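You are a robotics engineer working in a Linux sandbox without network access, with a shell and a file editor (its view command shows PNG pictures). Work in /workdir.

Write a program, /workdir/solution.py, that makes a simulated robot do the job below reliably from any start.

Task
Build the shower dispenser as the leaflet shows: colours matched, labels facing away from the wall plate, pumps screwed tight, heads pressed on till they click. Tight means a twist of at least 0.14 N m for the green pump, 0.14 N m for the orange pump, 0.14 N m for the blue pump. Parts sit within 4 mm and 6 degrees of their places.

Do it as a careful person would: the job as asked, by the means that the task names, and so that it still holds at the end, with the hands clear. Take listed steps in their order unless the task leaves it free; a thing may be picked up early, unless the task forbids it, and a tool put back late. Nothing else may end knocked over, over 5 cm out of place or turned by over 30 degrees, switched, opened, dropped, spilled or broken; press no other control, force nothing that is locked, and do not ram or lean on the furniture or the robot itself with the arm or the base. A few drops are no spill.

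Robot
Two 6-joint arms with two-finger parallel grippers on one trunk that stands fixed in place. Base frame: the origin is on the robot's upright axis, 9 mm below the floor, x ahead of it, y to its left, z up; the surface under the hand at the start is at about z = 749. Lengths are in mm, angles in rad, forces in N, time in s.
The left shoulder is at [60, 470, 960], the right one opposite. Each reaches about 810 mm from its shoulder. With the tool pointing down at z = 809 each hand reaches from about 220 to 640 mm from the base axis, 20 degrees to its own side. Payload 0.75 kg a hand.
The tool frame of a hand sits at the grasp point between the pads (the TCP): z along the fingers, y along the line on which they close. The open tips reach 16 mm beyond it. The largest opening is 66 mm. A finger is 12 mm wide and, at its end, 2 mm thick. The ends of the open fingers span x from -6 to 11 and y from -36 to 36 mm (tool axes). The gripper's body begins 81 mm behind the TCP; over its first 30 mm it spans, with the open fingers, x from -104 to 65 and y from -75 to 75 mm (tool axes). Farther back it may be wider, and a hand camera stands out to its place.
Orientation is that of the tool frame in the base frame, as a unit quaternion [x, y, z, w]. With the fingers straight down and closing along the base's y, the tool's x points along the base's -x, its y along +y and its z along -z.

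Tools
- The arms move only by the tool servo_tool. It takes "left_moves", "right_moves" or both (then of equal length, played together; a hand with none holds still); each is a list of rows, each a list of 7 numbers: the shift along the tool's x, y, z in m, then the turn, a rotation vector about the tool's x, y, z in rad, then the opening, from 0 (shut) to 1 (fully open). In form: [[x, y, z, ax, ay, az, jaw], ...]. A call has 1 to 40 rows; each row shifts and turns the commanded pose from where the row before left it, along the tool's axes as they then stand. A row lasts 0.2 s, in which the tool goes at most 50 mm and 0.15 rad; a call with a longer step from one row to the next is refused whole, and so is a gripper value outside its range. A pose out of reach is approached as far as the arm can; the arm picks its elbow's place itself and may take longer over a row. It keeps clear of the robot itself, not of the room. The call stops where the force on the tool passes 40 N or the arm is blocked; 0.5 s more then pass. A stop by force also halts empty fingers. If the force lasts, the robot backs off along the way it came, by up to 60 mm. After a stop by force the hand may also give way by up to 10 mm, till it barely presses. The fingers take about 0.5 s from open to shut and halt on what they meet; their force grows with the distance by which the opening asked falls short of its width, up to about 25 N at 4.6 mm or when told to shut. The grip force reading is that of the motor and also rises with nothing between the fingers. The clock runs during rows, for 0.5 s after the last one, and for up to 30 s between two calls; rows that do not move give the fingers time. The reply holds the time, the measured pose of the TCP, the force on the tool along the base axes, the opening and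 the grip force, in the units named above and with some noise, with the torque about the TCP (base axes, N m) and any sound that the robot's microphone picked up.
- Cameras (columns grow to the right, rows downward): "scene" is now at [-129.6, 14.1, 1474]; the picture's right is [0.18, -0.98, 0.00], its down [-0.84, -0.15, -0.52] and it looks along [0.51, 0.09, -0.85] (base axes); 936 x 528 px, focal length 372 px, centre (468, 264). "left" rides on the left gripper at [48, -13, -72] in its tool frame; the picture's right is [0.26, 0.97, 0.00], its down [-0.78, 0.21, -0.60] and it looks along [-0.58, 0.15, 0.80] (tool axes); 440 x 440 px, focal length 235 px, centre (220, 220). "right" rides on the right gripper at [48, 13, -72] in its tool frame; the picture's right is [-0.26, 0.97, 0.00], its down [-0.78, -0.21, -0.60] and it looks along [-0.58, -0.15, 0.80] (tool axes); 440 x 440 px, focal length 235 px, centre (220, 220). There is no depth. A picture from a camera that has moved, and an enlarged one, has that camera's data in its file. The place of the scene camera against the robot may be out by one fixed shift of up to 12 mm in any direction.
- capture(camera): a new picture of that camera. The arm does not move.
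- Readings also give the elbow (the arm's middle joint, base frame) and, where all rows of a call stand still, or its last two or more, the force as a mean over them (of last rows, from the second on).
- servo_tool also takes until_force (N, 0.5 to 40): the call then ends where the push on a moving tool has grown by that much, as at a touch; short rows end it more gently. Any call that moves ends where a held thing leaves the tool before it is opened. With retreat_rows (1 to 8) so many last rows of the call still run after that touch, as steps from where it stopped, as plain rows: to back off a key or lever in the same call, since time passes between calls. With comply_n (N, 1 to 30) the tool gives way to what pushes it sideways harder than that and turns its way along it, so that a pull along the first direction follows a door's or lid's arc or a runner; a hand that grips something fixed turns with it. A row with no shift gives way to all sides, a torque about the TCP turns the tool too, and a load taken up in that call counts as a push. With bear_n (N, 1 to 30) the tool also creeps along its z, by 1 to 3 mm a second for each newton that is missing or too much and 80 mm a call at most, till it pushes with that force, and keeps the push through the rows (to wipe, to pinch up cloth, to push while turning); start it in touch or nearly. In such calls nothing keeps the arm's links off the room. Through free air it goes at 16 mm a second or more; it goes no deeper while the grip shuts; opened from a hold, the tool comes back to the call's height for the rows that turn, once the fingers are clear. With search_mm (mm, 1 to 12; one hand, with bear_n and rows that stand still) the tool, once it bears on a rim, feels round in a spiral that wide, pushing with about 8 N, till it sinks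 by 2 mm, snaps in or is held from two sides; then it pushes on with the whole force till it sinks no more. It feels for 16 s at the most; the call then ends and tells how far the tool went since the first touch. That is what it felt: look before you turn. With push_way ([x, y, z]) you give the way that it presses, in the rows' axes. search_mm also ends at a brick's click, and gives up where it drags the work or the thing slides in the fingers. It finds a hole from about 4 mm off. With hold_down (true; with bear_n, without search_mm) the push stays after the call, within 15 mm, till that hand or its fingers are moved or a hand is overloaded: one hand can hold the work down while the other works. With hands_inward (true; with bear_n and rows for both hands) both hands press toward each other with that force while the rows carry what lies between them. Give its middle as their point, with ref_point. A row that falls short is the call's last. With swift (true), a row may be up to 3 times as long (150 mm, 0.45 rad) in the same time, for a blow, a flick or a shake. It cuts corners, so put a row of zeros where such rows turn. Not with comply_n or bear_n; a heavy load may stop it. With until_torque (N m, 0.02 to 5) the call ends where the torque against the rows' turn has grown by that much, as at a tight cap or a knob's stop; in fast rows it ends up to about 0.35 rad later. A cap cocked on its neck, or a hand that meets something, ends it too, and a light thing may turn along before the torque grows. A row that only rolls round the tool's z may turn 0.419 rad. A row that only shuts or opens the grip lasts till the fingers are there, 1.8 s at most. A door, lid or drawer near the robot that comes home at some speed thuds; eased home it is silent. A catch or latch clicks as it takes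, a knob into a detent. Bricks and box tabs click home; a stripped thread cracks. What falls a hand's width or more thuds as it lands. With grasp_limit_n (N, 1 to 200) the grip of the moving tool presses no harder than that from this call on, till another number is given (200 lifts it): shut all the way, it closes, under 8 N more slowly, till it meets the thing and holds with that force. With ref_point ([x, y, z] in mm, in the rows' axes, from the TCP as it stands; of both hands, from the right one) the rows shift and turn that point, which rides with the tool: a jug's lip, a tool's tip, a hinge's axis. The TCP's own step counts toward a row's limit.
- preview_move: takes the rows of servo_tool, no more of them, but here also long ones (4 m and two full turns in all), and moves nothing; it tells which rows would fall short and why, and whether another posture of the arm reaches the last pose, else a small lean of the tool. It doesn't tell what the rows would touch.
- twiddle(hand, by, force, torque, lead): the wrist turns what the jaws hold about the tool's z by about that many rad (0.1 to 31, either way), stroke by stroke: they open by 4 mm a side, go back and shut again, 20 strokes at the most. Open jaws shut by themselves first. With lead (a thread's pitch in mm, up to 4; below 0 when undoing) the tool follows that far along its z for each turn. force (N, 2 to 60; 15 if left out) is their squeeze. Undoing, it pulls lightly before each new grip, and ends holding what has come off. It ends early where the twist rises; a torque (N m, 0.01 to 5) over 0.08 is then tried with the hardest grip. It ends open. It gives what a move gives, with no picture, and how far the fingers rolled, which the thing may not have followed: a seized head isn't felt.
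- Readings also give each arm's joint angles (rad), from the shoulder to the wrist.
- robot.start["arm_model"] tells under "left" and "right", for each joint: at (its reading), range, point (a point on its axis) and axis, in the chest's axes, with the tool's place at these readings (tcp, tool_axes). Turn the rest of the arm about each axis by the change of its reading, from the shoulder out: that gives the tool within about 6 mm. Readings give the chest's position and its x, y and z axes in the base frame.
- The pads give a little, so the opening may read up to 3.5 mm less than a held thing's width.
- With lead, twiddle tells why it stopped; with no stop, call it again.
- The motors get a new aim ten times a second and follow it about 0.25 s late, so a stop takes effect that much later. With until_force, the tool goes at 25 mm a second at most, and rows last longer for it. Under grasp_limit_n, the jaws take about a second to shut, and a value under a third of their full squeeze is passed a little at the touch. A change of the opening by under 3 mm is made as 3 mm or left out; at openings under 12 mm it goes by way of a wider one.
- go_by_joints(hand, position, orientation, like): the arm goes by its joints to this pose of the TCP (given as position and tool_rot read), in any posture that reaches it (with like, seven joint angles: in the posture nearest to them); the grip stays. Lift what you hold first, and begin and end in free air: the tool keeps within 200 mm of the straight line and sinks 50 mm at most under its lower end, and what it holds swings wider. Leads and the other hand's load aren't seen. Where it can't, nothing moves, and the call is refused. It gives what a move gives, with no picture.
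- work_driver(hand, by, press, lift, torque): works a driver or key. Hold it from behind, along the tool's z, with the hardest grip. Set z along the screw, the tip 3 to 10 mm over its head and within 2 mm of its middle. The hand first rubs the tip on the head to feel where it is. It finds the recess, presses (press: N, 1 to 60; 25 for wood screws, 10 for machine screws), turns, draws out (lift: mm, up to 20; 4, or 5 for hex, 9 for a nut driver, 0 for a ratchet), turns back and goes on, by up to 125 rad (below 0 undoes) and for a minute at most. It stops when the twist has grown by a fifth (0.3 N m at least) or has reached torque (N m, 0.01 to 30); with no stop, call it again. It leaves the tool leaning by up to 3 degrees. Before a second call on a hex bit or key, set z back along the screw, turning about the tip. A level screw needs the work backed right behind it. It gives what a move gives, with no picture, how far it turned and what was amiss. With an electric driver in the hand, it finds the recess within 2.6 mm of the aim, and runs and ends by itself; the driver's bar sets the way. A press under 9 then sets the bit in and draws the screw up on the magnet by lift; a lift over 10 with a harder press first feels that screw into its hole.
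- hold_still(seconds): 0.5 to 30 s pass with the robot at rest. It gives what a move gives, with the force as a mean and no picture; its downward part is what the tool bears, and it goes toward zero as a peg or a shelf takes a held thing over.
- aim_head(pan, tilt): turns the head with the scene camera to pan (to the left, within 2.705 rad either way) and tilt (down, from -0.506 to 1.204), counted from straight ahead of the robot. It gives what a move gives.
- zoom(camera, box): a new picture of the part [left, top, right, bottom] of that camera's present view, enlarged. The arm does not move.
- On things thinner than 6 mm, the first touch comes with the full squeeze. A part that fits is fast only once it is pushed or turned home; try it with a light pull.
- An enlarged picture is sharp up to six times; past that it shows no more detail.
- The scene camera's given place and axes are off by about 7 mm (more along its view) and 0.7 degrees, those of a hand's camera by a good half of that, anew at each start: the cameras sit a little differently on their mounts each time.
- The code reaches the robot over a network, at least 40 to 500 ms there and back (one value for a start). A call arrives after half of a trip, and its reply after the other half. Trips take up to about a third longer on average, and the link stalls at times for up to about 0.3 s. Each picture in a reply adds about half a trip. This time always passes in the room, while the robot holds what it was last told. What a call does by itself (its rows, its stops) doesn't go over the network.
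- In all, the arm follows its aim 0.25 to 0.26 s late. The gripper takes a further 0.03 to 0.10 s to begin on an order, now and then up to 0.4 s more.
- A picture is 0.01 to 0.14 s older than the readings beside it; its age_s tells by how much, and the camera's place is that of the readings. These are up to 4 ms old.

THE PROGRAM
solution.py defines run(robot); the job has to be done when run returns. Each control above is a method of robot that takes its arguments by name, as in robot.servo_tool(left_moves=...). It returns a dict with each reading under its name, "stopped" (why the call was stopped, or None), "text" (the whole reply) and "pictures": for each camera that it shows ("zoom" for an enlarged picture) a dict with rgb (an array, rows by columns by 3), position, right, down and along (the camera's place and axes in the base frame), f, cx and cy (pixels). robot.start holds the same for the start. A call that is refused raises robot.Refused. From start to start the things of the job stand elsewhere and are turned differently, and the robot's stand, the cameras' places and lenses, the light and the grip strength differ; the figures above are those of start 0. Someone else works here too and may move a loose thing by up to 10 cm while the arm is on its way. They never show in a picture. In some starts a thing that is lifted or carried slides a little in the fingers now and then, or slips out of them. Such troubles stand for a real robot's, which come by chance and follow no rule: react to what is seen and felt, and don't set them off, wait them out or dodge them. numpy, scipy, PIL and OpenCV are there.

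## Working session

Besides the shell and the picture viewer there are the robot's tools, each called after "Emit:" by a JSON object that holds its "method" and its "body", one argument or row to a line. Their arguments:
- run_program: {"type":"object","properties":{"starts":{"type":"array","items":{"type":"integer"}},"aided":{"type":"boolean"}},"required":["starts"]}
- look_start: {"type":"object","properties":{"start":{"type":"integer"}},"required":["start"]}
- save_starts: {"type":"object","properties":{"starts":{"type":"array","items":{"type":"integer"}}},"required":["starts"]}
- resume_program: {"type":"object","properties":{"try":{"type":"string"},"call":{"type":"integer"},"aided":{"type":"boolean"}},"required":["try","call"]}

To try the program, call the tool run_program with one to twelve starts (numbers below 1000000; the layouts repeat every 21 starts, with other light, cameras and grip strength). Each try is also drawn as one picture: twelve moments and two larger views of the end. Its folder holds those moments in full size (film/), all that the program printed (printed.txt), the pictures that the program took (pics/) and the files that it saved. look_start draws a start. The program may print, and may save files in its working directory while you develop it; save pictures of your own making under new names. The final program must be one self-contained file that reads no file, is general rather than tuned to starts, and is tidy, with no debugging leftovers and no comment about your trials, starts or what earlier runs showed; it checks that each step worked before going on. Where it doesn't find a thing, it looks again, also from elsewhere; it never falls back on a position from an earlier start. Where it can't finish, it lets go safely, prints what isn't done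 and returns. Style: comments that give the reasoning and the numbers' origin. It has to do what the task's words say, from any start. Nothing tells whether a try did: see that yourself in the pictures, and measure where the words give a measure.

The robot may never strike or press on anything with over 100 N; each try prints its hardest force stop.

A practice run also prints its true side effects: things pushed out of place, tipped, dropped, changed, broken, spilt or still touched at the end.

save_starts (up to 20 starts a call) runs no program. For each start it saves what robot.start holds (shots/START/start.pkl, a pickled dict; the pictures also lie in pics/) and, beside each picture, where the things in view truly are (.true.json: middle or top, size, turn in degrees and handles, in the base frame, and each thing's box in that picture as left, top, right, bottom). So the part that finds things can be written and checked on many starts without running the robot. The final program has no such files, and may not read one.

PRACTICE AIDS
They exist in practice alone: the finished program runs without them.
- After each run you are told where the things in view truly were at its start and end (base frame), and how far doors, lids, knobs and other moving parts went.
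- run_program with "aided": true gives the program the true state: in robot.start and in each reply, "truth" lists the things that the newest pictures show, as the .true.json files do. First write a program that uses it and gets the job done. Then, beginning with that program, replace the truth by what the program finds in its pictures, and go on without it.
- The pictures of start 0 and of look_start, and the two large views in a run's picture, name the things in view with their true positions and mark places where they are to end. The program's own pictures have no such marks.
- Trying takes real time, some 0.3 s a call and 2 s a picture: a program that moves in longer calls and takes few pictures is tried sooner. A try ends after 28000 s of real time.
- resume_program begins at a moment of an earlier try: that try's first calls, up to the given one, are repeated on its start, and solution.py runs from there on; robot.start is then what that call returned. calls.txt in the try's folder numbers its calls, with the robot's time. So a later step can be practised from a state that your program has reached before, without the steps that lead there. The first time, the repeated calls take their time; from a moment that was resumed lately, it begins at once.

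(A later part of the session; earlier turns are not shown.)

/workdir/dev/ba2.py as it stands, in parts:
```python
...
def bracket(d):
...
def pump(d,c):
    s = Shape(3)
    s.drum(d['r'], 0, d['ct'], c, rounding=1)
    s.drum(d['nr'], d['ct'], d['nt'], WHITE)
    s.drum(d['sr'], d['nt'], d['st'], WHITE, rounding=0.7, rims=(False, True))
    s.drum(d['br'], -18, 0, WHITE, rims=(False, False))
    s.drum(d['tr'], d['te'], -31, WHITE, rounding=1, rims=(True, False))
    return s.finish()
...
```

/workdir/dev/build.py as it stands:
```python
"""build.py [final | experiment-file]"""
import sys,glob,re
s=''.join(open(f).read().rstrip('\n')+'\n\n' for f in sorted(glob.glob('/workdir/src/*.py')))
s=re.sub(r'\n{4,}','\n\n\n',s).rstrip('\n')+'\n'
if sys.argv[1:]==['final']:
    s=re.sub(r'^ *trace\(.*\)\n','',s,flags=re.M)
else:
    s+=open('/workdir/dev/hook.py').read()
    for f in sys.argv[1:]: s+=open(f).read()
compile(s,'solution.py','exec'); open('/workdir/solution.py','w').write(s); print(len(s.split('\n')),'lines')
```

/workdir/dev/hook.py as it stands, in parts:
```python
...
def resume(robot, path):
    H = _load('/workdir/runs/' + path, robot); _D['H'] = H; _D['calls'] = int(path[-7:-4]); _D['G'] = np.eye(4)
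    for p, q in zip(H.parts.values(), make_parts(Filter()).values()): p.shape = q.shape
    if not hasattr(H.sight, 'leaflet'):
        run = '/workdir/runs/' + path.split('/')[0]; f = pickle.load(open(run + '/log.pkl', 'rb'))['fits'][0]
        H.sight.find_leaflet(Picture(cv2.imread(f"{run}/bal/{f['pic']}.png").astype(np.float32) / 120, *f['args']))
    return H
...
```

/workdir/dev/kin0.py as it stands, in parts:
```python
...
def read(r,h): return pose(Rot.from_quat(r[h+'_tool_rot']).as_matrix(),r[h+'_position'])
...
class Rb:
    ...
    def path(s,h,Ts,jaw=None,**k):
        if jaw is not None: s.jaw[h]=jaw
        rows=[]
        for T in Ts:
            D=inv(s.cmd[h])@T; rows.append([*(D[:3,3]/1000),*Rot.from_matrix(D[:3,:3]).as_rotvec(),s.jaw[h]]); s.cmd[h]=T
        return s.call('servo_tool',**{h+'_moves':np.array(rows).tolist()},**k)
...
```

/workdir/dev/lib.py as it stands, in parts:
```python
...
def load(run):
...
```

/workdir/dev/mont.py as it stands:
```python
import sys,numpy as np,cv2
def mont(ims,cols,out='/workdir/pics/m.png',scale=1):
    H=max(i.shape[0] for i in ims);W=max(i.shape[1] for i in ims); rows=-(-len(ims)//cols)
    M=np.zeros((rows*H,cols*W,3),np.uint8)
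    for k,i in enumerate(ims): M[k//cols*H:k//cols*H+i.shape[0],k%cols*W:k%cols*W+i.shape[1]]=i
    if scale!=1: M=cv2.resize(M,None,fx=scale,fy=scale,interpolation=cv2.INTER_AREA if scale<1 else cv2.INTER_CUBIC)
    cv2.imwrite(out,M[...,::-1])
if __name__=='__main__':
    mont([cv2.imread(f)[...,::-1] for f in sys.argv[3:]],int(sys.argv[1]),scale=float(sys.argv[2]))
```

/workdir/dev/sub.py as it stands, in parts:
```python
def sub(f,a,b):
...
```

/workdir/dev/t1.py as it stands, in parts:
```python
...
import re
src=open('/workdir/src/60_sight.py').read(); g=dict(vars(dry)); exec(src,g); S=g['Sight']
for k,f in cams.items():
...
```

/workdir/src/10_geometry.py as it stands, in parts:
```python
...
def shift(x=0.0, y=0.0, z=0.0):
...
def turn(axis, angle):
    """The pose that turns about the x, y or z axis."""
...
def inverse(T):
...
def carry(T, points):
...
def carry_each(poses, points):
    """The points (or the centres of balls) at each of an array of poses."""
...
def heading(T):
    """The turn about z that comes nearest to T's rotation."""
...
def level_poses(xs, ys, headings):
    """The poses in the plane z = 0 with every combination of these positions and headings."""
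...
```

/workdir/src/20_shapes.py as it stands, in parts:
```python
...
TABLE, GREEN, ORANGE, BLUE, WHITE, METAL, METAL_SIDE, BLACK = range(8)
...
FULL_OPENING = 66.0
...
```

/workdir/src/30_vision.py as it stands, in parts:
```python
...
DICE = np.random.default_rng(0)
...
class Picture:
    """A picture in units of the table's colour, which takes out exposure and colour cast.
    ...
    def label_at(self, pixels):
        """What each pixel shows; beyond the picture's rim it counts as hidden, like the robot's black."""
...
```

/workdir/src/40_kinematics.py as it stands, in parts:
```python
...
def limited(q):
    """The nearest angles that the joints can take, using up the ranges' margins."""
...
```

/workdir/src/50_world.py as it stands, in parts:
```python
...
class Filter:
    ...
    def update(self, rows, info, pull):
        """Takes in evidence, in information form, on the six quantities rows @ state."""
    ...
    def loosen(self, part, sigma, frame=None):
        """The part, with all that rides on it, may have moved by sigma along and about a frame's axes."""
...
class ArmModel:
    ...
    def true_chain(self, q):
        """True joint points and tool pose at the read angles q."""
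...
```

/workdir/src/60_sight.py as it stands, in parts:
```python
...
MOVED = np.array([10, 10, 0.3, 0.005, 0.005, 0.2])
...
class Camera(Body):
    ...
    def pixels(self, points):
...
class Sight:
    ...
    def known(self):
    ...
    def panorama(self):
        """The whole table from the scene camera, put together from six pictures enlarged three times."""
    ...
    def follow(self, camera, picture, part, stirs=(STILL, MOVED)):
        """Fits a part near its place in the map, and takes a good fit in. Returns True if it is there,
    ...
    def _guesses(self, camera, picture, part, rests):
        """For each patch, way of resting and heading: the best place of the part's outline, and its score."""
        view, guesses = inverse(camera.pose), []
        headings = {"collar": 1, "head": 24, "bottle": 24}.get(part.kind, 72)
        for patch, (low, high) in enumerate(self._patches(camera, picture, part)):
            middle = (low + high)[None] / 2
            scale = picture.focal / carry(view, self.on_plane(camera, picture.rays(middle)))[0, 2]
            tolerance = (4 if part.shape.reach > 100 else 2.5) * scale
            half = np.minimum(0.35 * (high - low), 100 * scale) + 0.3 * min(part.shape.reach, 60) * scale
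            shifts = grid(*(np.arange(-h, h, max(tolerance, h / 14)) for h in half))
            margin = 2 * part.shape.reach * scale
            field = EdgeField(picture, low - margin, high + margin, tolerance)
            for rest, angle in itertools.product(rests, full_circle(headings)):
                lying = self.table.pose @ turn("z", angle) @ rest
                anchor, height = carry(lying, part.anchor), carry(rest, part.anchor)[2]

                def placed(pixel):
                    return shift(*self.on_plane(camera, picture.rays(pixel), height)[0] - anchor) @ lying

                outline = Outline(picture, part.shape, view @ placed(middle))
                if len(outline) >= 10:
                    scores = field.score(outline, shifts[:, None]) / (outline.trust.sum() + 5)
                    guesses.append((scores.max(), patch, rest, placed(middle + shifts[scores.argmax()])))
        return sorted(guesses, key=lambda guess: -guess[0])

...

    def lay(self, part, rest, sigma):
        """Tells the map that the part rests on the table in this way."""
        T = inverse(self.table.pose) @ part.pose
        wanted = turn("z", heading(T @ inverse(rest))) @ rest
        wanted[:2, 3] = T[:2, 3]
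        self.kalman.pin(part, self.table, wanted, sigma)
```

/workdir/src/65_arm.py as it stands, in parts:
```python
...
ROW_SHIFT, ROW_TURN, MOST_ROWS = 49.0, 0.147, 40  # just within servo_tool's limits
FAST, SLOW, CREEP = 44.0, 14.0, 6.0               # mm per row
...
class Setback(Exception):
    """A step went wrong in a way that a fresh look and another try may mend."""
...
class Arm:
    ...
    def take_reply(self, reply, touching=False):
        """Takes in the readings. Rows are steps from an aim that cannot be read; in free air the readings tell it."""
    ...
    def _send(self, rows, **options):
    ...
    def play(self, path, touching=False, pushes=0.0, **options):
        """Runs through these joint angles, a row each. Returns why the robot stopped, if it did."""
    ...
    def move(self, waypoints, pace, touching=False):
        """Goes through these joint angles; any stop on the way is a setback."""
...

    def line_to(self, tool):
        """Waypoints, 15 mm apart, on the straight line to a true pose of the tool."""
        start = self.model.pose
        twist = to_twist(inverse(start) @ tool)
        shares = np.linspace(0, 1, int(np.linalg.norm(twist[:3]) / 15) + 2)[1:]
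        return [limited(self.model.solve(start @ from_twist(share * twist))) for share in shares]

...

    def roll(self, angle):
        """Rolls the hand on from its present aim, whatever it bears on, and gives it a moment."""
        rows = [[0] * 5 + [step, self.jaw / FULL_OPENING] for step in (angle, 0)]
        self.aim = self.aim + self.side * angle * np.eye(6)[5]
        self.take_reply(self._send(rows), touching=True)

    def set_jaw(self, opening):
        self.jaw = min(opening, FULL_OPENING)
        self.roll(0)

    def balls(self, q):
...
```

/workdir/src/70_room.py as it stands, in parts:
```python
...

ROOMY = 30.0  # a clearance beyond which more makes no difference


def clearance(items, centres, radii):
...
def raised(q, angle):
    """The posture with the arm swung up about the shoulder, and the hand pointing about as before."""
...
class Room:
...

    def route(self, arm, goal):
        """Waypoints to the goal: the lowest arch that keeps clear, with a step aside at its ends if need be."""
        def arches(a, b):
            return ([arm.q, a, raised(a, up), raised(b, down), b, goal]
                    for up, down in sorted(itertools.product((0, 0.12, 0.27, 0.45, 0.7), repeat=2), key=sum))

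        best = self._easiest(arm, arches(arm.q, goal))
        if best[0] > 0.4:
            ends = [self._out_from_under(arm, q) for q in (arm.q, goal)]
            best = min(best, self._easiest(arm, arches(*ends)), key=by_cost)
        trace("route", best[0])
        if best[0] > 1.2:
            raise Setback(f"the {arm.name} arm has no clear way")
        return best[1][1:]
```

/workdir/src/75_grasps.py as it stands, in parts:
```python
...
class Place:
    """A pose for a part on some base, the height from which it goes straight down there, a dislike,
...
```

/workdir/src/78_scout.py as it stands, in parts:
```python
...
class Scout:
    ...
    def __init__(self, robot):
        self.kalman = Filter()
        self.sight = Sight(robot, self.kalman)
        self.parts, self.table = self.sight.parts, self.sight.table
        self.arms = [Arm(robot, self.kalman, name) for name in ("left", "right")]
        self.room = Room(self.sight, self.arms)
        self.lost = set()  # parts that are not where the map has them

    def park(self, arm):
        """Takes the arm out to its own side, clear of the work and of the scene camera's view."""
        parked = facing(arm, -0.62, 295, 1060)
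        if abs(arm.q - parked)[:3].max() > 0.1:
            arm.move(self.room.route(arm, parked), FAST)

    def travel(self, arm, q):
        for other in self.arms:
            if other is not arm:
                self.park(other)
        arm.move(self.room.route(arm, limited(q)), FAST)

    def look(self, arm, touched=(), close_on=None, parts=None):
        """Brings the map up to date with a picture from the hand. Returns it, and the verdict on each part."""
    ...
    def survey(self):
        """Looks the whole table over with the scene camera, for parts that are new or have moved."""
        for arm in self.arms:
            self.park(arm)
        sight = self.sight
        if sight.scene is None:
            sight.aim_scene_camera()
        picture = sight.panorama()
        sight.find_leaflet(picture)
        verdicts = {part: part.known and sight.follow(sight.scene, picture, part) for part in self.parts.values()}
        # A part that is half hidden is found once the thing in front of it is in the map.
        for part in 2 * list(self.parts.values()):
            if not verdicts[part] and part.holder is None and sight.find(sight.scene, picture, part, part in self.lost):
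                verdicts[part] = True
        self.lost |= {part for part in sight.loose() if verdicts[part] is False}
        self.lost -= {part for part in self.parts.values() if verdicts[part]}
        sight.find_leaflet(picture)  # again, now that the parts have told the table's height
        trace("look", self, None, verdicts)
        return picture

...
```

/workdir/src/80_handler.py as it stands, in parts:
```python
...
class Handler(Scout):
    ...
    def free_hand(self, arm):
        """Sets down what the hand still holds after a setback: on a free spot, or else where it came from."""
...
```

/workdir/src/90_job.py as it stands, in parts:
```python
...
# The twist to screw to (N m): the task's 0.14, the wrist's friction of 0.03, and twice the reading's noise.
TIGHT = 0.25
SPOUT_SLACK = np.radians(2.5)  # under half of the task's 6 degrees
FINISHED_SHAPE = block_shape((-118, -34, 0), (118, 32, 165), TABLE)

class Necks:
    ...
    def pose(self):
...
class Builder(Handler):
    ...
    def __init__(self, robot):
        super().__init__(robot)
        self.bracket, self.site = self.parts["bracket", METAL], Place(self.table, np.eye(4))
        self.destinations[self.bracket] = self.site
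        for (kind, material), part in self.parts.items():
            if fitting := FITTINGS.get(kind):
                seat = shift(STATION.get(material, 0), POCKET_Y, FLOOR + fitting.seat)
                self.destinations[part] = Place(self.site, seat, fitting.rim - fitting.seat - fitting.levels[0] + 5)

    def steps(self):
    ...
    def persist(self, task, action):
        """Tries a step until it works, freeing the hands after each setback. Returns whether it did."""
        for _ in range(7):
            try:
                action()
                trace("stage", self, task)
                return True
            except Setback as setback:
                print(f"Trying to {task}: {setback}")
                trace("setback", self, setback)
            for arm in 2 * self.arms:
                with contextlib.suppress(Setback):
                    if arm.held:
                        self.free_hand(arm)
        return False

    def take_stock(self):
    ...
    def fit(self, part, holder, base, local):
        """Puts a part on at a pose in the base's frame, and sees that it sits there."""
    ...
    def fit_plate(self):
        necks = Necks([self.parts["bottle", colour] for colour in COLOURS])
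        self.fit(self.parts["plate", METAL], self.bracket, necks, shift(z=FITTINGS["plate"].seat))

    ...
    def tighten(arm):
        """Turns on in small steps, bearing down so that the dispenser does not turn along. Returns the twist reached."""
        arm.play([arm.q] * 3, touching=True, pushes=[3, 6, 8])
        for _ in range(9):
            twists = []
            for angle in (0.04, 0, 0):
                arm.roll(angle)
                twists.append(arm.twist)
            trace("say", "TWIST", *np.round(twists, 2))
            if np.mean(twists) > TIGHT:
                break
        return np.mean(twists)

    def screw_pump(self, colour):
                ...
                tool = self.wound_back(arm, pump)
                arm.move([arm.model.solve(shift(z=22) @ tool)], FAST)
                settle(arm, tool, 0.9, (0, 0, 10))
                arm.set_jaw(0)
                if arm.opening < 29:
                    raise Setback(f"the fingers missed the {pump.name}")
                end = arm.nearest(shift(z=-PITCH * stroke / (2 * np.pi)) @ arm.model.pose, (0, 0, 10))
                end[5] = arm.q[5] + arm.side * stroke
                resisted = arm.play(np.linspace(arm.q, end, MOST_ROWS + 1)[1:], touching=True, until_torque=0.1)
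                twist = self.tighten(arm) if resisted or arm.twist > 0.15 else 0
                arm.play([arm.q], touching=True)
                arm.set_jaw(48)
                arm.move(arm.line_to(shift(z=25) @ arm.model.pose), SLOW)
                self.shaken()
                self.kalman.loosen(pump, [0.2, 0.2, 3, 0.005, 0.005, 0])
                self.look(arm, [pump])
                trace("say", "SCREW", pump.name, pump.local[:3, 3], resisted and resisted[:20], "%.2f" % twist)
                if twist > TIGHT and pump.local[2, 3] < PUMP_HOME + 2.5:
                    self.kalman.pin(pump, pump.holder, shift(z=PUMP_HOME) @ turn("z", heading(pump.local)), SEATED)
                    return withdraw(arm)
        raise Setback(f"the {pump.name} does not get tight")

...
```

```bash
cd /workdir && cp -r src src_v5 && cat dev/sub.py dev/dry.py dev/e22.py && sed -n 1,96p src/10_geometry.py && cat src/00_head.py && for r in 042_start15 042_start8 045_start12 045_start14 045_start17; do grep -B1 SCREW runs/$r/trace.txt | grep look | grep -o "pl:[0-9.]*" | tr '\n' ' '; echo; done
```

```text
def sub(f,a,b):
    f='/workdir/'+f; s=open(f).read(); assert s.count(a)==1,(f,a,s.count(a)); open(f,'w').write(s.replace(a,b))
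"""dry.py state... : runs the planning of the whole job with a perfect robot and perfect sight"""
import glob,sys,pickle,time,types,os,re
sys.path.insert(0,'/workdir/dev')
from mont import mont
for _f in sorted(glob.glob('/workdir/src/*.py'))+['/workdir/dev/hook.py']: exec(compile(open(_f).read(),_f,'exec'))
OUT=[]
def say(*a): OUT.append(' '.join(str(x) for x in a))
_trace=trace
def trace(kind,*a):
    if kind in('plan','bring','route') or kind=='say' and a[0] in('ASIDE','SITE','DRAG','NUDGE'): _trace(kind,*a)
    elif kind=='setback': say('SETBACK',a[1],[f.name for f in traceback.extract_tb(a[1].__traceback__)][1:])
def _play(s,path,touching=False,pushes=0.0,**o):
    s.model.q=np.array(path[-1]); s.model._located=None; s.aim=s.q
    if not s.held and s.jaw>0: s.reply[s.name+'_opening']=s.jaw
def _roll(s,a):
    if s.jaw>0: s.reply[s.name+'_opening']=s.jaw
    elif not s.held: s.reply[s.name+'_opening']=_D.get('W',34)
Arm.play,Arm.roll=_play,_roll
_grip=Handler.grip
def _grip2(s,arm,part,grasp,*a,**k): _D['W']=grasp.width; return _grip(s,arm,part,grasp,*a,**k)
Handler.grip=_grip2
class _Pic:
    def pixels(s,p): return p
    def label_at(s,p): return np.full(len(p),WHITE)
Sight.picture=lambda s,*a,**k:_Pic(); Sight.follow=lambda s,*a,**k:True; Sight.find=lambda s,*a,**k:False
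Scout.examine=lambda s,p:(s.view(carry(p.pose,p.shape.skin),150+p.shape.reach),s.lost.discard(p))
Scout.survey=lambda s:([s.park(a) for a in s.arms],_Pic())[1]; Sight.clues=lambda s,*a:np.zeros((0,3))
def _screw(s,c):
    p=s.parts['pump',c]; arm=s.from_above(p,full_circle(4))[0]; s.travel(arm,arm.model.solve(shift(z=50)@s.wound_back(arm,p))); p.local[2,3]=PUMP_HOME
Builder.screw_pump=_screw; Builder.press=lambda s,*a:True
def top(H,sc=.8,title='',extra=()):
    im=np.full((int(620*sc),int(1340*sc),3),200,np.uint8)
    px=lambda P:np.c_[(670-P[:,1])*sc,(800-P[:,0])*sc].astype(np.int32)
    cv2.polylines(im,[px(H.sight.table_rim)],True,(0,0,0))
    for y in(470,-470): cv2.circle(im,tuple(px(np.array([[60,y]]))[0].tolist()),int(590*sc),(255,255,0))
    cv2.line(im,*[tuple(v.tolist()) for v in px(carry(H.sight.fixtures()[1][1],[(0,-210,0),(0,210,0)]))],(255,255,255))
    for p in sorted(H.sight.known(),key=lambda p:carry(p.pose,p.shape.skin)[:,2].max()):
        for u,v in px(carry(p.pose,np.vstack([p.shape.skin,p.shape.points]))): cv2.circle(im,(int(u),int(v)),1,{1:(0,150,0),2:(255,120,0),3:(0,0,255),4:(255,255,255),5:(70,70,70)}[p.material],-1)
    for P in extra:
        for u,v in px(P): cv2.circle(im,(int(u),int(v)),1,(255,0,0),-1)
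    cv2.putText(im,title,(4,20),0,.7,(255,0,0),2); return im
def state(name):
    f=sorted(glob.glob('/workdir/runs/*%s/state_*.pkl'%name),key=lambda f:(-int(f.split('/')[3][:3]),int(f.split('_')[-1][:-4])))[0][14:] if '/' not in name else name
    H=resume(None,f); 
    for a in H.arms: a.reply=dict(a.reply)
    return H
def dry(H,first=1):
    OUT.clear()
    for task,action in H.steps()[first:]:
        try: action()
        except Setback as e:
            trace('setback',H,e)
            if 'head' not in task: return task
if __name__=='__main__':
    ims=[]
    for name in sys.argv[1:]:
        H=state(name); t=time.time(); a=top(H,.5,name); r=dry(H)
        print(name,'FAILED '+r if r else 'ok','%.0fs'%(time.time()-t),'relays',sum(' relay ' in l for l in OUT),*[l.strip()[:int(os.environ.get('W',110))]+';' for l in OUT if re.search('ASIDE|SETBACK|SITE|TIGHT|DRAG|NUDGE',l)])
        if os.environ.get('V'): print('\n'.join(OUT))

def stir(arm, radius, pushes=0.0):
    q = arm.wanted
    path = [q + radius / HAND * np.array([0, 0, 0, np.cos(a) / max(np.sin(q[4]), 0.4), np.sin(a), 0]) * min(1, (k + 1) / 3) for k, a in enumerate(np.arange(14) * np.pi / 3)]
    arm.play(path + [q], touching=True, pushes=pushes)
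def experiment(robot):
    H = resume(robot, '042_start15/state_787.pkl')
    head, pump = H.parts['head', GREEN], H.parts['pump', GREEN]
    local = shift(z=FITTINGS["head"].seat - PUMP_HOME) @ turn("z", heading(inverse(pump.pose) @ H.bracket.pose))
    arm, place = H.bring(head, Place(pump, local, H.destinations[head].travel))
    entry = 4
    for dx, dy in ((0, 0), (0, 0), (1, 0), (-1, 0), (0, 1), (0, -1), (2, 0), (-2, 0), (0, 2), (0, -2)):
        arm.move(arm.line_to(H.above(arm, place, entry + 10)), SLOW)
        H.look_from_beside(arm, place, entry, pump)
        nudge = shift(dx, dy); point = carry(head.local, (0, 0, 0))
        home_in(arm, nudge @ H.above(arm, place, entry + 3), 0.7, point)
        off = lambda: head.pose[:3, 3] - place.pose[:3, 3] - (0, 0, entry)
        o = [off()]
        arm.wanted = arm.nearest(nudge @ H.above(arm, place, entry - 7), point)
        arm.move([arm.wanted], CREEP, touching=True); o.append(off())
        stir(arm, 1.5); o.append(off())
        if o[-1][2] > -2.3: stir(arm, 3); o.append(off())
        r = robot.capture(camera='right')
        say('TEST', (dx, dy), *o, [t['centre'] for t in r['truth'] if t['name'] in ('green pump head', 'green pump')])
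        up = arm.model.solve(shift(z=14) @ arm.model.pose); q = arm.q
        path = [q + (up - q) * (k + 1) / 14 + 1.5 / HAND * np.array([0, 0, 0, np.cos(a), np.sin(a), 0]) for k, a in enumerate(np.arange(14) * np.pi / 3)]
        arm.play(path + [up])
        r = robot.capture(camera='right'); T = [t['centre'] for t in r['truth'] if t['name'] in ('green pump head', 'green pump')]
        say('TEST up', off(), T, arm.q)
        if T[0][2] > 847: return
        H.shaken()

# ---------------------------------------------------------------------------------------------
# Geometry
# ---------------------------------------------------------------------------------------------

def pose(rotation, position):
    T = np.eye(4)
    T[:3, :3], T[:3, 3] = rotation, position
    return T


def shift(x=0.0, y=0.0, z=0.0):
    return pose(np.eye(3), (x, y, z))


def turn(axis, angle):
    """The pose that turns about the x, y or z axis."""
    i, j = {"x": (1, 2), "y": (2, 0), "z": (0, 1)}[axis]
    T = np.eye(4)
    T[i, i] = T[j, j] = np.cos(angle)
    T[j, i] = np.sin(angle)
    T[i, j] = -T[j, i]
    return T


def inverse(T):
    return pose(T[:3, :3].T, -T[:3, :3].T @ T[:3, 3])


def carry(T, points):
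    return np.asarray(points) @ T[:3, :3].T + T[:3, 3]


def carry_each(poses, points):
    """The points (or the centres of balls) at each of an array of poses."""
    return np.einsum("...ij,nj->...ni", poses[..., :3, :3], points[:, :3]) + poses[..., None, :3, 3]


def unit(v):
    return v / np.maximum(np.linalg.norm(v, axis=-1, keepdims=True), 1e-12)


def from_twist(v):
    return pose(cv2.Rodrigues(np.array(v[3:], float))[0], v[:3])


def to_twist(T):
    return np.r_[T[:3, 3], Rotation.from_matrix(T[:3, :3]).as_rotvec()]


def adjoint(T):
    """The matrix that takes a twist in T's own frame to the frame in which T is given."""
    A = np.zeros((6, 6))
    A[:3, :3] = A[3:, 3:] = T[:3, :3]
    A[:3, 3:] = np.cross(T[:3, 3], T[:3, :3].T).T
    return A


def upright_axes(T):
    """The matrix that takes a twist along the outer frame's axes, about T's origin, into T's frame."""
    return adjoint(pose(T[:3, :3].T, (0, 0, 0)))


def spread(T, sigma):
    """Covariance, in T's frame, of independent errors along and about the outer frame's axes."""
    A = upright_axes(T) * sigma
    return A @ A.T


def heading(T):
    """The turn about z that comes nearest to T's rotation."""
    return np.arctan2(T[1, 0] - T[0, 1], T[0, 0] + T[1, 1])


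def lean(T):
    """Angle between T's z axis and the outer one."""
    return np.arccos(np.clip(T[2, 2], -1, 1))


def full_circle(count):
    return np.arange(count) * 2 * np.pi / count


def grid(*axes):
    return np.stack(np.meshgrid(*axes, indexing="ij"), -1).reshape(-1, len(axes))


def level_poses(xs, ys, headings):
    """The poses in the plane z = 0 with every combination of these positions and headings."""
    places = np.array([shift(x, y) for x, y in grid(xs, ys)])
    return (places[:, None] @ np.array([turn("z", a) for a in headings])).reshape(-1, 4, 4)


CUBE = grid((-1, 1), (-1, 1), (-1, 1))
by_cost = operator.itemgetter(0)  # orders tuples that begin with a cost

"""Builds the shower dispenser in the leaflet's order: bottles, neck plate, collars, pumps, heads.

The parts are located by fitting the outlines of simple solid models to the pictures. One Kalman
filter holds the poses of all parts together with the errors of the arms and cameras, so every
picture also calibrates the robot. A regrasp planner picks the arm and the grasp for each part, and
every step is checked by sight before the next one begins.

Lengths are in mm, angles in rad, forces in N. A pose is a 4 x 4 matrix; a twist is a small change
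of pose, as three shifts followed by a rotation vector.
"""
import collections
import contextlib
import functools
import itertools
import operator
import re

import cv2
import numpy as np
from scipy.spatial.transform import Rotation

pl:0.72 pl:0.69 pl:0.74 pl:0.75 pl:0.74 pl:0.73 pl:0.75 pl:0.74 pl:0.79 pl:0.81 pl:0.83 pl:0.72 
pl:0.80 pl:0.80 pl:0.81 pl:0.71 pl:0.83 pl:0.80 pl:0.83 pl:0.77 pl:0.81 pl:0.80 pl:0.80 pl:0.75 
pl:0.71 pl:0.74 pl:0.69 pl:0.63 pl:0.79 pl:0.78 pl:0.74 pl:0.71 pl:0.80 pl:0.81 pl:0.73 pl:0.76 
pl:0.83 pl:0.76 pl:0.73 pl:0.75 pl:0.78 pl:0.83 pl:0.78 pl:0.75 pl:0.76 pl:0.75 pl:0.78 pl:0.78 
pl:0.78 pl:0.81 pl:0.82 pl:0.75 pl:0.82 pl:0.83 pl:0.82 pl:0.80 pl:0.74 pl:0.84 pl:0.76 pl:0.84 
```

```bash
cd /workdir && cat > /tmp/p.py <<'EOF'
import sys; sys.path.insert(0,'/workdir/dev')
from sub import sub
sub('src/70_room.py','''    def route(self, arm, goal):
        """Waypoints to the goal: the lowest arch that keeps clear, with a step aside at its ends if need be."""
        def arches(a, b):
            return ([arm.q, a, raised(a, up), raised(b, down), b, goal]
                    for up, down in sorted(itertools.product((0, 0.12, 0.27, 0.45, 0.7), repeat=2), key=sum))

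''','''    def route(self, arm, goal):
        """Waypoints to the goal: an arch that keeps clear, with a step aside at its ends if need be.

        A load goes low, so that it cannot fall far. On a long way an empty hand goes above all that
        can stand on the table, since any of it may have been moved.
        """
        def position(q):
            return arm.model.true_chain(q)[1][:3, 3] - self.sight.table.pose[:3, 3]

        def arches(a, b):
            ways = [[arm.q, a, raised(a, up), raised(b, down), b, goal]
                    for up, down in sorted(itertools.product((0, 0.12, 0.27, 0.45, 0.7), repeat=2), key=sum)]
            if not arm.held and np.linalg.norm(position(a) - position(b)) > 100:
                ways.sort(key=lambda way: sum(position(q)[2] < TALLEST for q in way[2:4]))
            return ways

''')
sub('src/70_room.py','''ROOMY = 30.0  # a clearance beyond which more makes no difference
''','''ROOMY = 30.0     # a clearance beyond which more makes no difference
TALLEST = 180.0  # the finished dispenser, and a little
''')
sub('src/78_scout.py','''        if abs(arm.q - parked)[:3].max() > 0.1:
            arm.move(self.room.route(arm, parked), FAST)
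''','''        if abs(arm.q - parked)[:3].max() > 0.1:
            arm.hurry(self.room.route(arm, parked))
''')
sub('src/78_scout.py','''        arm.move(self.room.route(arm, limited(q)), FAST)
''','''        arm.hurry(self.room.route(arm, limited(q)))
''')
sub('src/65_arm.py','''    def line_to(self, tool):
''','''    def hurry(self, waypoints):
        """Moves as fast as the stop on force allows, which takes the joints' drag for a push on the tool,
        the more so with the elbow stretched or the heavy bracket in hand."""
        bend = min(q[2] for q in [self.q, *waypoints])
        heavy = self.held and self.held.kind == "bracket"
        self.move(waypoints, np.interp(bend, (0.5, 1.3), (SLOW, FAST)) * (0.5 if heavy else 1))

    def line_to(self, tool):
''')
sub('src/78_scout.py','''        verdicts = {part: part.known and sight.follow(sight.scene, picture, part) for part in self.parts.values()}
''','''        verdicts = {part: part.known and sight.follow(sight.scene, picture, part) for part in self.parts.values()}
        stack = [part for part in sight.known() if part.footing is self.bracket]
        if len(stack) > 1 and np.mean([verdicts[part] is True for part in stack]) < 0.4:
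            sight.find_stack(picture, stack)
            verdicts.update({part: sight.follow(sight.scene, picture, part) for part in stack})
''')
sub('src/78_scout.py','''        self.parts, self.table = self.sight.parts, self.sight.table
''','''        self.parts, self.table = self.sight.parts, self.sight.table
        self.bracket, self.plate = self.parts["bracket", METAL], self.parts["plate", METAL]
''')
sub('src/90_job.py','''        self.bracket, self.site = self.parts["bracket", METAL], Place(self.table, np.eye(4))
        self.destinations[self.bracket] = self.site
''','''        self.site = self.destinations[self.bracket] = Place(self.table, np.eye(4))
''')
sub('src/90_job.py','''self.fit(self.parts["plate", METAL], self.bracket''','''self.fit(self.plate, self.bracket''')
sub('src/60_sight.py','''    def lay(self, part, rest, sigma):
''','''    def find_stack(self, panorama, stack):
        """Slides and turns a stack of parts over the table to where the picture best shows their colours."""
        footing, slides = stack[0].footing, np.arange(-120, 121, 8)
        poses, merit = footing.pose @ level_poses(slides, slides, np.arange(-0.9, 0.91, 0.09)), 0
        for part in stack:
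            points = carry(inverse(footing.pose) @ part.pose, DICE.choice(part.shape.skin, int(part.shape.reach)))
            labels = panorama.label_at(panorama.pixels(carry_each(inverse(self.scene.pose) @ poses, points)))
            merit += (labels == part.material).sum(1) - (labels == TABLE).sum(1)
        footing.local = poses[merit.argmax()]
        self.kalman.loosen(footing, MOVED)

    def lay(self, part, rest, sigma):
''')
sub('src/60_sight.py','''            tolerance = (4 if part.shape.reach > 100 else 2.5) * scale
''','''            if scale < 0.7:  # with fewer pixels a mm, the small parts of one colour look alike
                continue
            tolerance = (4 if part.shape.reach > 100 else 2.5) * scale
''')
sub('src/90_job.py','''        """Tries a step until it works, freeing the hands after each setback. Returns whether it did."""
        for _ in range(7):
            try:
                action()
                trace("stage", self, task)
                return True
            except Setback as setback:
                print(f"Trying to {task}: {setback}")
                trace("setback", self, setback)
            for arm in 2 * self.arms:
                with contextlib.suppress(Setback):
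                    if arm.held:
                        self.free_hand(arm)
        return False
''','''        """Tries a step until it works. After each setback it empties the hands and looks everything
        over, since the map may be out of date. Returns whether it worked."""
        troubles = Setback, self.sight.robot.Refused, ValueError  # the last comes of a picture with nothing in it
        for _ in range(9):
            try:
                action()
                trace("stage", self, task)
                return True
            except troubles as trouble:
                print(f"Trying to {task}: {trouble}")
                trace("setback", self, trouble)
            for arm in 2 * self.arms:
                with contextlib.suppress(*troubles):
                    if arm.held:
                        self.free_hand(arm)
            with contextlib.suppress(*troubles):
                self.survey()
        return False
''')
sub('src/90_job.py','''        """Turns on in small steps, bearing down so that the dispenser does not turn along. Returns the twist reached."""
        arm.play([arm.q] * 3, touching=True, pushes=[3, 6, 8])
        for _ in range(9):
            twists = []
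            for angle in (0.04, 0, 0):
                arm.roll(angle)
                twists.append(arm.twist)
''','''        """Turns on in small steps, bearing down ever harder. Returns the twist reached, as a mean of three readings."""
        q = arm.q
        for step in range(1, 10):
            twists = []
            for _ in range(3):
                arm.play([q + arm.side * 0.04 * step * np.eye(6)[5]] * 2, touching=True, pushes=STEADYING + step)
                twists.append(arm.twist)
''')
sub('src/90_job.py','''TIGHT = 0.25
''','''TIGHT = 0.25
STEADYING = 7.0  # the push (N) that keeps the dispenser from turning along; by its weight it barely holds 0.14 N m
''')
sub('src/90_job.py','''                resisted = arm.play(np.linspace(arm.q, end, MOST_ROWS + 1)[1:], touching=True, until_torque=0.1)
''','''                resisted = arm.play(np.linspace(arm.q, end, MOST_ROWS + 1)[1:], touching=True, until_torque=0.1,
                                    pushes=np.minimum(2.5 * np.arange(MOST_ROWS) + 2, STEADYING))
''')
sub('src/90_job.py','''                self.kalman.loosen(pump, [0.2, 0.2, 3, 0.005, 0.005, 0])
                self.look(arm, [pump])
''','''                self.kalman.loosen(self.bracket, 0.1 * np.eye(6)[5], pump.pivot)
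                self.kalman.loosen(pump, [0.2, 0.2, 3, 0.005, 0.005, 0])
                if not self.look(arm, [pump], parts=[self.plate, pump])[1][self.plate]:
                    raise Setback("the dispenser has turned along")
''')
EOF
python3 /tmp/p.py && grep -n "\.roll(" src/*.py; cat > /tmp/t.py <<'EOF'
import glob,sys,pickle,time
sys.path.insert(0,'/workdir/dev')
for _f in sorted(glob.glob('/workdir/src/*.py'))+['/workdir/dev/hook.py']: exec(compile(open(_f).read(),_f,'exec'))
def trace(*a): pass
run='/workdir/runs/045_start2'
L=pickle.load(open(run+'/log.pkl','rb'))
for call,st in (('652','645'),):
  f=[f for f in L['fits'] if f['pic']==call][0]
  pic=Picture(cv2.imread(f"{run}/bal/{call}.png").astype(np.float32)/120,*f['args'])
  print([(t['centre'],t.get('turn')) for t in L['log'][int(call)-2][2]['truth'] if 'bracket' in t['name']])
  for k in range(6):
    H=resume(None,f'045_start2/state_{st}.pkl'); s=H.sight
    if k: H.bracket.local=H.bracket.local@shift(*DICE.uniform(-50,50,2))@turn('z',DICE.uniform(-.3,.3))
    stack=[p for p in s.known() if p.footing is H.bracket]
    o=lambda: (H.bracket.pose[:2,3],np.degrees(heading(H.bracket.pose)).round(1))
    a=o(); t=time.time(); s.find_stack(pic,stack); b=o(); t=time.time()-t
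    v=[s.follow(s.scene,pic,p) for p in stack]
    print(a,b,o(),v,'%.1f'%t)
EOF
python3 /tmp/t.py
```

```text
src/20_shapes.py:68:                self.line(middle + half * np.roll([-1, u, v], k), middle + half * np.roll([1, u, v], k), rounding)
src/60_sight.py:75:        along = unit(np.roll(self.table_rim, -1, 0) - self.table_rim)
src/65_arm.py:168:        self.roll(0)
[([446.0, 248.0, 773.0], None)]
(array([358. , 114.2]), np.float64(-91.2)) (array([440.5, 232.5]), np.float64(-111.8)) (array([449.6, 250.7]), np.float64(-112.8)) [None, None, None, True, True, True, True, True, True, True, True] 2.6
(array([336. , 160.9]), np.float64(-81.9)) (array([437.8, 240.1]), np.float64(-112.8)) (array([451.2, 249.8]), np.float64(-113.8)) [True, True, True, True, True, True, True, True, True, True, True] 2.5
(array([392. , 124.9]), np.float64(-83.8)) (array([443.6, 243.1]), np.float64(-109.6)) (array([450.3, 249.8]), np.float64(-112.8)) [True, True, True, True, True, True, True, True, True, True, True] 2.5
(array([355.7, 157.5]), np.float64(-85.9)) (array([445.7, 244.1]), np.float64(-111.7)) (array([450.4, 249.8]), np.float64(-112.8)) [True, True, True, True, True, True, True, True, True, True, True] 2.6
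(array([344.4, 149.4]), np.float64(-79.9)) (array([442. , 239.9]), np.float64(-110.8)) (array([450.3, 249.9]), np.float64(-112.8)) [True, True, True, True, True, True, True, True, True, True, True] 2.6
(array([349.3,  97.5]), np.float64(-87.9)) (array([424.7, 220.4]), np.float64(-108.5)) (array([445.9, 249.8]), np.float64(-112.5)) [False, None, None, None, False, True, True, True, True, True, True] 2.5
```

```bash
cd /workdir && cat > /tmp/p.py <<'EOF'
import sys; sys.path.insert(0,'/workdir/dev')
from sub import sub
sub('src/65_arm.py','''    def roll(self, angle):
        """Rolls the hand on from its present aim, whatever it bears on, and gives it a moment."""
        rows = [[0] * 5 + [step, self.jaw / FULL_OPENING] for step in (angle, 0)]
        self.aim = self.aim + self.side * angle * np.eye(6)[5]
        self.take_reply(self._send(rows), touching=True)

    def set_jaw(self, opening):
        self.jaw = min(opening, FULL_OPENING)
        self.roll(0)
''','''    def set_jaw(self, opening):
        self.jaw = min(opening, FULL_OPENING)
        self.take_reply(self._send([[0] * 6 + [self.jaw / FULL_OPENING]] * 2), touching=True)
''')
sub('dev/hook.py','''    if not hasattr(H.sight, 'leaflet'):''','''    H.plate = H.parts['plate', METAL]
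    if not hasattr(H.sight, 'leaflet'):''')
EOF
python3 /tmp/p.py; ls runs/045_start2/state*; cat > dev/e23.py <<'EOF'

def experiment(robot):
    H = resume(robot, '045_start2/state_587.pkl')
    for s in H.steps()[-4:-2]: H.persist(*s)
EOF
python3 dev/build.py dev/e23.py; sed -n 585,589p runs/045_start2/calls.txt | cut -c1-100
```

```text
runs/045_start2/state_033.pkl
runs/045_start2/state_087.pkl
runs/045_start2/state_094.pkl
runs/045_start2/state_134.pkl
runs/045_start2/state_163.pkl
runs/045_start2/state_188.pkl
runs/045_start2/state_216.pkl
runs/045_start2/state_267.pkl
runs/045_start2/state_292.pkl
runs/045_start2/state_318.pkl
runs/045_start2/state_344.pkl
runs/045_start2/state_381.pkl
runs/045_start2/state_421.pkl
runs/045_start2/state_476.pkl
runs/045_start2/state_534.pkl
runs/045_start2/state_587.pkl
runs/045_start2/state_640.pkl
runs/045_start2/state_641.pkl
runs/045_start2/state_642.pkl
runs/045_start2/state_645.pkl
runs/045_start2/state_658.pkl
runs/045_start2/state_661.pkl
runs/045_start2/state_682.pkl
runs/045_start2/state_685.pkl
runs/045_start2/state_686.pkl
2723 lines
585 1069.8 s servo_tool
586 1070.1 s capture
587 1073.2 s servo_tool
588 1077.0 s servo_tool
589 1077.3 s capture
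```

Emit:
{"method": "resume_program", "body": {
  "try": "045_start2",
  "call": 587,
  "aided": true
}}

```text
start 2: the program ran to its end; ended at 1272 s after 99 calls; force stops 0; side effects: none; picture: runs/046_start2/film.png
truly, at the start (base frame, mm): dispenser bracket middle [583.0, 32.0, 773.0], turned -101.0 degrees; shampoo bottle middle [419.0, 307.0, 811.0], turned -10.0 degrees; green collar middle [247.0, 452.0, 743.0], turned 160.0 degrees; conditioner bottle middle [541.0, 396.0, 811.0], turned 35.0 degrees; orange collar middle [322.0, 119.0, 743.0], turned 164.0 degrees; body wash bottle middle [585.0, 225.0, 811.0], turned 30.0 degrees; blue collar middle [481.0, 104.0, 743.0], turned -23.0 degrees; neck plate middle [449.0, -84.0, 746.0], turned -108.0 degrees; green pump middle [395.0, -123.0, 758.0], turned 79.0 degrees; green pump head middle [424.0, 230.0, 747.0], turned 155.0 degrees; orange pump middle [398.0, -247.0, 750.0], turned 16.0 degrees; orange pump head middle [604.0, -178.0, 747.0], turned -12.0 degrees; blue pump middle [592.0, -312.0, 750.0], turned 97.0 degrees; blue pump head middle [402.0, -356.0, 747.0], turned 12.0 degrees
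truly, at the end (base frame, mm): dispenser bracket middle [352.0, 115.0, 773.0], turned -95.0 degrees; shampoo bottle middle [358.0, 189.0, 815.0], turned -95.0 degrees; green collar middle [357.0, 189.0, 866.0], turned 20.0 degrees; conditioner bottle middle [350.0, 114.0, 815.0], turned -95.0 degrees; orange collar middle [350.0, 114.0, 866.0], turned 169.0 degrees; body wash bottle middle [344.0, 40.0, 815.0], turned -97.0 degrees; blue collar middle [343.0, 39.0, 866.0], turned -60.0 degrees; neck plate middle [351.0, 114.0, 853.0], turned -96.0 degrees; green pump middle [358.0, 189.0, 835.0], turned -164.0 degrees; green pump head middle [346.0, 189.0, 911.0], turned -93.0 degrees; orange pump middle [350.0, 114.0, 835.0], turned -121.0 degrees; blue pump middle [344.0, 40.0, 835.0], turned -106.0 degrees; blue pump head middle [402.0, -356.0, 747.0], turned 12.0 degrees
```

```bash
cd /workdir && awk '$1<=650' runs/046_start2/trace.txt | cut -c1-170 | head -70
```

```text
588  1078     mv l   [343.  32. 949.] miss [ 0.9 -0.4  0.5] [ -1   8 -16   0  13  -5] F [-9 14 -3] op 47.5
589  1078   look l br:0.76 pl:0.62 gpu:0.75 opu:0.76 gco:0.56 oco:0.81 bco:0.77 bpu:0.78 bpu:0.78
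590  1080     mv l   [343.  32. 920.] miss [ 0.5 -0.3 -1.2] [-1  3 -2  1 -1  1] F [ 1 -2  3] op 47.5
591  1081     mv l   [341.  32. 908.] miss [-1.1  0.   0.6] [ 1 -3  4  1 -1  2] F [ 1 -1  5] op 47.5
592  1083     mv l   [342.  32. 899.] miss [-0.4 -0.1 -0.2] [0 0 1 1 0 1] F [ 1 -1  4] op 47.5
594  1095     mv l T [342.  34. 896.] miss [ 0.5  1.5 -0.4] [-4 -3  6  4 -2  5] F [ 2 -3 12] op 31.5
595  1096     mv l T [342.  33. 895.] miss [-0.3 -0.4 -0.2] [  2  -5  10  -2 -12   0] F [  7 -10  11] op 31.5
597  1099     mv l   [342.  35. 917.] miss [ 0.1  1.1 -1. ] [  0  -5  13  -5 -11   1] F [ 3 -2 -7] op 47.5
598  1099   look l pl:0.81 bpu:0.77 bpu:0.77
598  1099   SCREW blue pump [ -0.7   0.1 135.4] None 0.00
600  1110     mv l   [342.  31. 917.] miss [ 0.2 -1.9 -0.5] [ 0  6 -9  4  1  0] F [-9 14 -1] op 47.5
601  1111     mv l   [342.  33. 904.] miss [-0.4  0.4  0.3] [-1 -4  6  2 -5 -1] F [ 0 -1  4] op 47.5
602  1113     mv l   [342.  34. 895.] miss [ 0.1  0.9 -0.6] [ 0  2 -1 -3  5  2] F [ 0 -1  5] op 47.5
603  1114     mv l   [342.  34. 893.] miss [-0.2  1.4 -2.9] [ 0  1  8 -3 -5  2] F [ 3 -4  4] op 47.5
604  1115     mv l   [342.  34. 893.] miss [-0.2  1.3 -0.3] [ 0  0  0 -2  5  3] F [-6  9  0] op 47.5
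605  1116     mv l   [342.  33. 891.] miss [-0.2  0.2 -1.7] [ 0  0  5  1 -7 -2] F [1 0 2] op 47.5
607  1129     mv l T [342.  34. 888.] miss [ 0.6  1.4 -0.7] [-6  2 -2  9  6  3] F [-1  3  6] op 31.4
608  1130     mv l T [342.  33. 888.] miss [-0.1 -0.5 -0.3] [ 0  2 -3  2  2  0] F [-8 14  1] op 31.4
610  1133     mv l   [343.  31. 915.] miss [ 0.5 -2.4  2.2] [ 0 -3 -2  3 -7 -1] F [ 1 -2 -6] op 48.4
611  1133   look l pl:0.77 bpu:0.79 bpu:0.79
611  1133   SCREW blue pump [ -0.7   0.  132. ] None 0.00
613  1144     mv l   [343.  36. 917.] miss [1.4 2.  2.6] [-4 -3 -3 -2 10 -5] F [ 6 -8 -2] op 48.4
614  1145     mv l   [343.  34. 899.] miss [ 0.5 -0.3 -1.7] [-3  5 -4  5  1 -3] F [ 2 -2  4] op 48.4
615  1146     mv l   [342.  34. 892.] miss [ 0.1  0.5 -0.2] [ 0 -1  2 -3 -1  5] F [ 1 -3  5] op 48.4
617  1157     mv l T [342.  34. 890.] miss [ 0.2  0.1 -0.1] [-2  2 -2  5  2  2] F [ 0  0 11] op 31.5
618  1158     mv l T [342.  34. 890.] miss [-0.1 -0.6  0.1] [ 2  0  0 -2 -2  0] F [-2  4  7] op 31.5
620  1161     mv l   [343.  33. 911.] miss [ 0.8 -1.3 -0.9] [ 0  4 -3  0 -4 -9] F [ 0 -3 -8] op 47.5
621  1161   look l pl:0.82 bpu:0.80 bpu:0.80
621  1161   SCREW blue pump [ -0.7   0.  130.1] None 0.00
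623  1172     mv l   [339.  33. 912.] miss [-2.8 -0.  -0.7] [ 3 -3  7  4 -1  0] F [ 10 -16  -1] op 47.5
624  1173     mv l   [342.  33. 898.] miss [ 0.7 -0.1  0. ] [ 1  2 -3 -5  2  8] F [ 0 -2  6] op 47.5
625  1174     mv l   [343.  33. 891.] miss [ 0.9 -0.7  0.1] [-2  2 -5  2  1 -7] F [ 1 -2  6] op 47.5
626  1176     mv l   [342.  34. 889.] miss [-0.6  0.7 -1.2] [ 1  0  5 -1 -2  4] F [-3  6  0] op 47.5
627  1177     mv l   [341.  34. 888.] miss [-0.8  0.7 -0.6] [0 1 0 1 5 3] F [-5  8  2] op 47.5
628  1178     mv l   [343.  34. 887.] miss [ 0.4  0.5 -1.5] [ 0  3  0 -4  0 -2] F [-6  8  2] op 47.5
630  1184    < servo_tool stopped in row 12 (left hand): the torque grew by the amount asked; the commanded pose is now the measured one ['stopped in row 12 (left hand): 
630  1184     mv l T [342.  33. 886.] miss [-0.3  0.1  2. ] [  -3   -1   -5    9    8 4106] F [-6 10 -3] op 31.6
631  1185     mv l T [342.  33. 886.] miss [-0.2 -0.3  0.1] [ 0  0  0  1  0 12] F [-5 10  0] op 31.6
632  1186     mv l T [342.  33. 886.] miss [-0.2 -0.3  0.1] [ 0  0  0  1  0 11] F [-5  8  1] op 31.6
633  1187     mv l T [342.  33. 886.] miss [-0.2 -0.3  0.1] [ 0  0  0  1  0 11] F [-5  9  1] op 31.6
633  1187   TWIST 0.03 0.01 0.03
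634  1188     mv l T [342.  33. 886.] miss [ 0.  -0.1  0.1] [-2  0  0  5  0 30] F [-1  1  1] op 31.6
635  1190     mv l T [342.  33. 886.] miss [-0.3 -0.3  0.1] [-2  0  0  7  0 28] F [0 0 1] op 31.6
636  1191     mv l T [342.  33. 886.] miss [-0.3 -0.3  0.1] [-2  0  0  7  0 28] F [0 0 2] op 31.6
636  1191   TWIST 0.22 0.19 0.2
637  1192     mv l T [342.  34. 886.] miss [-0.5 -0.  -0.1] [-2 -2  4  7 -3 36] F [  8 -12   8] op 31.5
638  1193     mv l T [342.  34. 886.] miss [-0.5 -0.  -0.1] [-2 -2  4  7 -3 36] F [  8 -12   8] op 31.5
639  1194     mv l T [342.  34. 886.] miss [-0.5 -0.  -0.1] [-2 -2  4  7 -3 36] F [  8 -12   8] op 31.5
639  1194   TWIST 0.27 0.26 0.3
640  1195     mv l T [342.  34. 886.] miss [ 0.  -0.   0.2] [ 1  0  0 -2  0  2] F [ 0  0 -1] op 31.5
642  1198     mv l   [344.  33. 920.] miss [ 1.4 -1.1  9.3] [  0 -23   8  -4 -14   8] F [ 3 -3 -6] op 47.5
643  1198   look l pl:0.54 bpu:0.78 bpu:0.78
643  1198   SCREW blue pump [ -0.7   0.  129.9] stopped in row 12 (l 0.27
644  1201     mv l   [344.  31. 997.] miss [ 0.1 -2.1  1.7] [  2   9 -22   0  13  -2] F [-10  16  -5] op 47.5
644  1201 STAGE screw the blue pump tight cpu 3
644  1201  plan green head left w 22 at [428.5 224.4 752.8] tilt 30 q [0.4 0.8 1.5 0.4 1.2 0.8] cost 0.7
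645  1204     mv l   [437. 235. 819.] miss [-2.4  1.8 -2.6] [-3  0 13  3 -6 -5] F [-1  1  5] op 65.5
646  1204   look l br:0.48 ghe:0.83
646  1204  plan green head left w 22 at [426.9 224.1 752.8] tilt 30 q [0.4 0.8 1.5 0.4 1.2 0.8] cost 0.9
647  1207     mv l   [431. 228. 783.] miss [2.5 0.4 2.3] [ -3   3 -15  -3  14   7] F [ 2 -1  5] op 34.4
648  1208     mv l   [426. 226. 772.] miss [-0.5 -0.1 -0.6] [ 1  1  1 -1  0  0] F [2 0 5] op 34.4
649  1208   look l ghe:0.85
650  1210     mv l   [423. 223. 757.] miss [-0.1 -0.5 -0.2] [ 2 -2  3 -1 -6  1] F [2 0 5] op 34.4
```

```bash
cd /workdir && sed -i 's/^def _roll(s,a):/def _roll(s,o):\n    s.jaw=min(o,FULL_OPENING)/; s/Arm.play,Arm.roll=_play,_roll/Arm.play,Arm.set_jaw=_play,_roll/' dev/dry.py && cd dev && timeout 500 python3 dry.py start4 start14 2>&1 | cut -c1-400; cd .. && python3 dev/build.py
```

```text
start4 ok 22s relays 2 SITE 5.431756291989749 [ 300. -120.] -90.00000000000001; ASIDE plate; ASIDE orange pump;
start14 ok 28s relays 11 SITE 13.277778430375818 [400. 240.] -30.00000000000003; ASIDE blue pump; ASIDE green collar; ASIDE orange pump;
2719 lines
```

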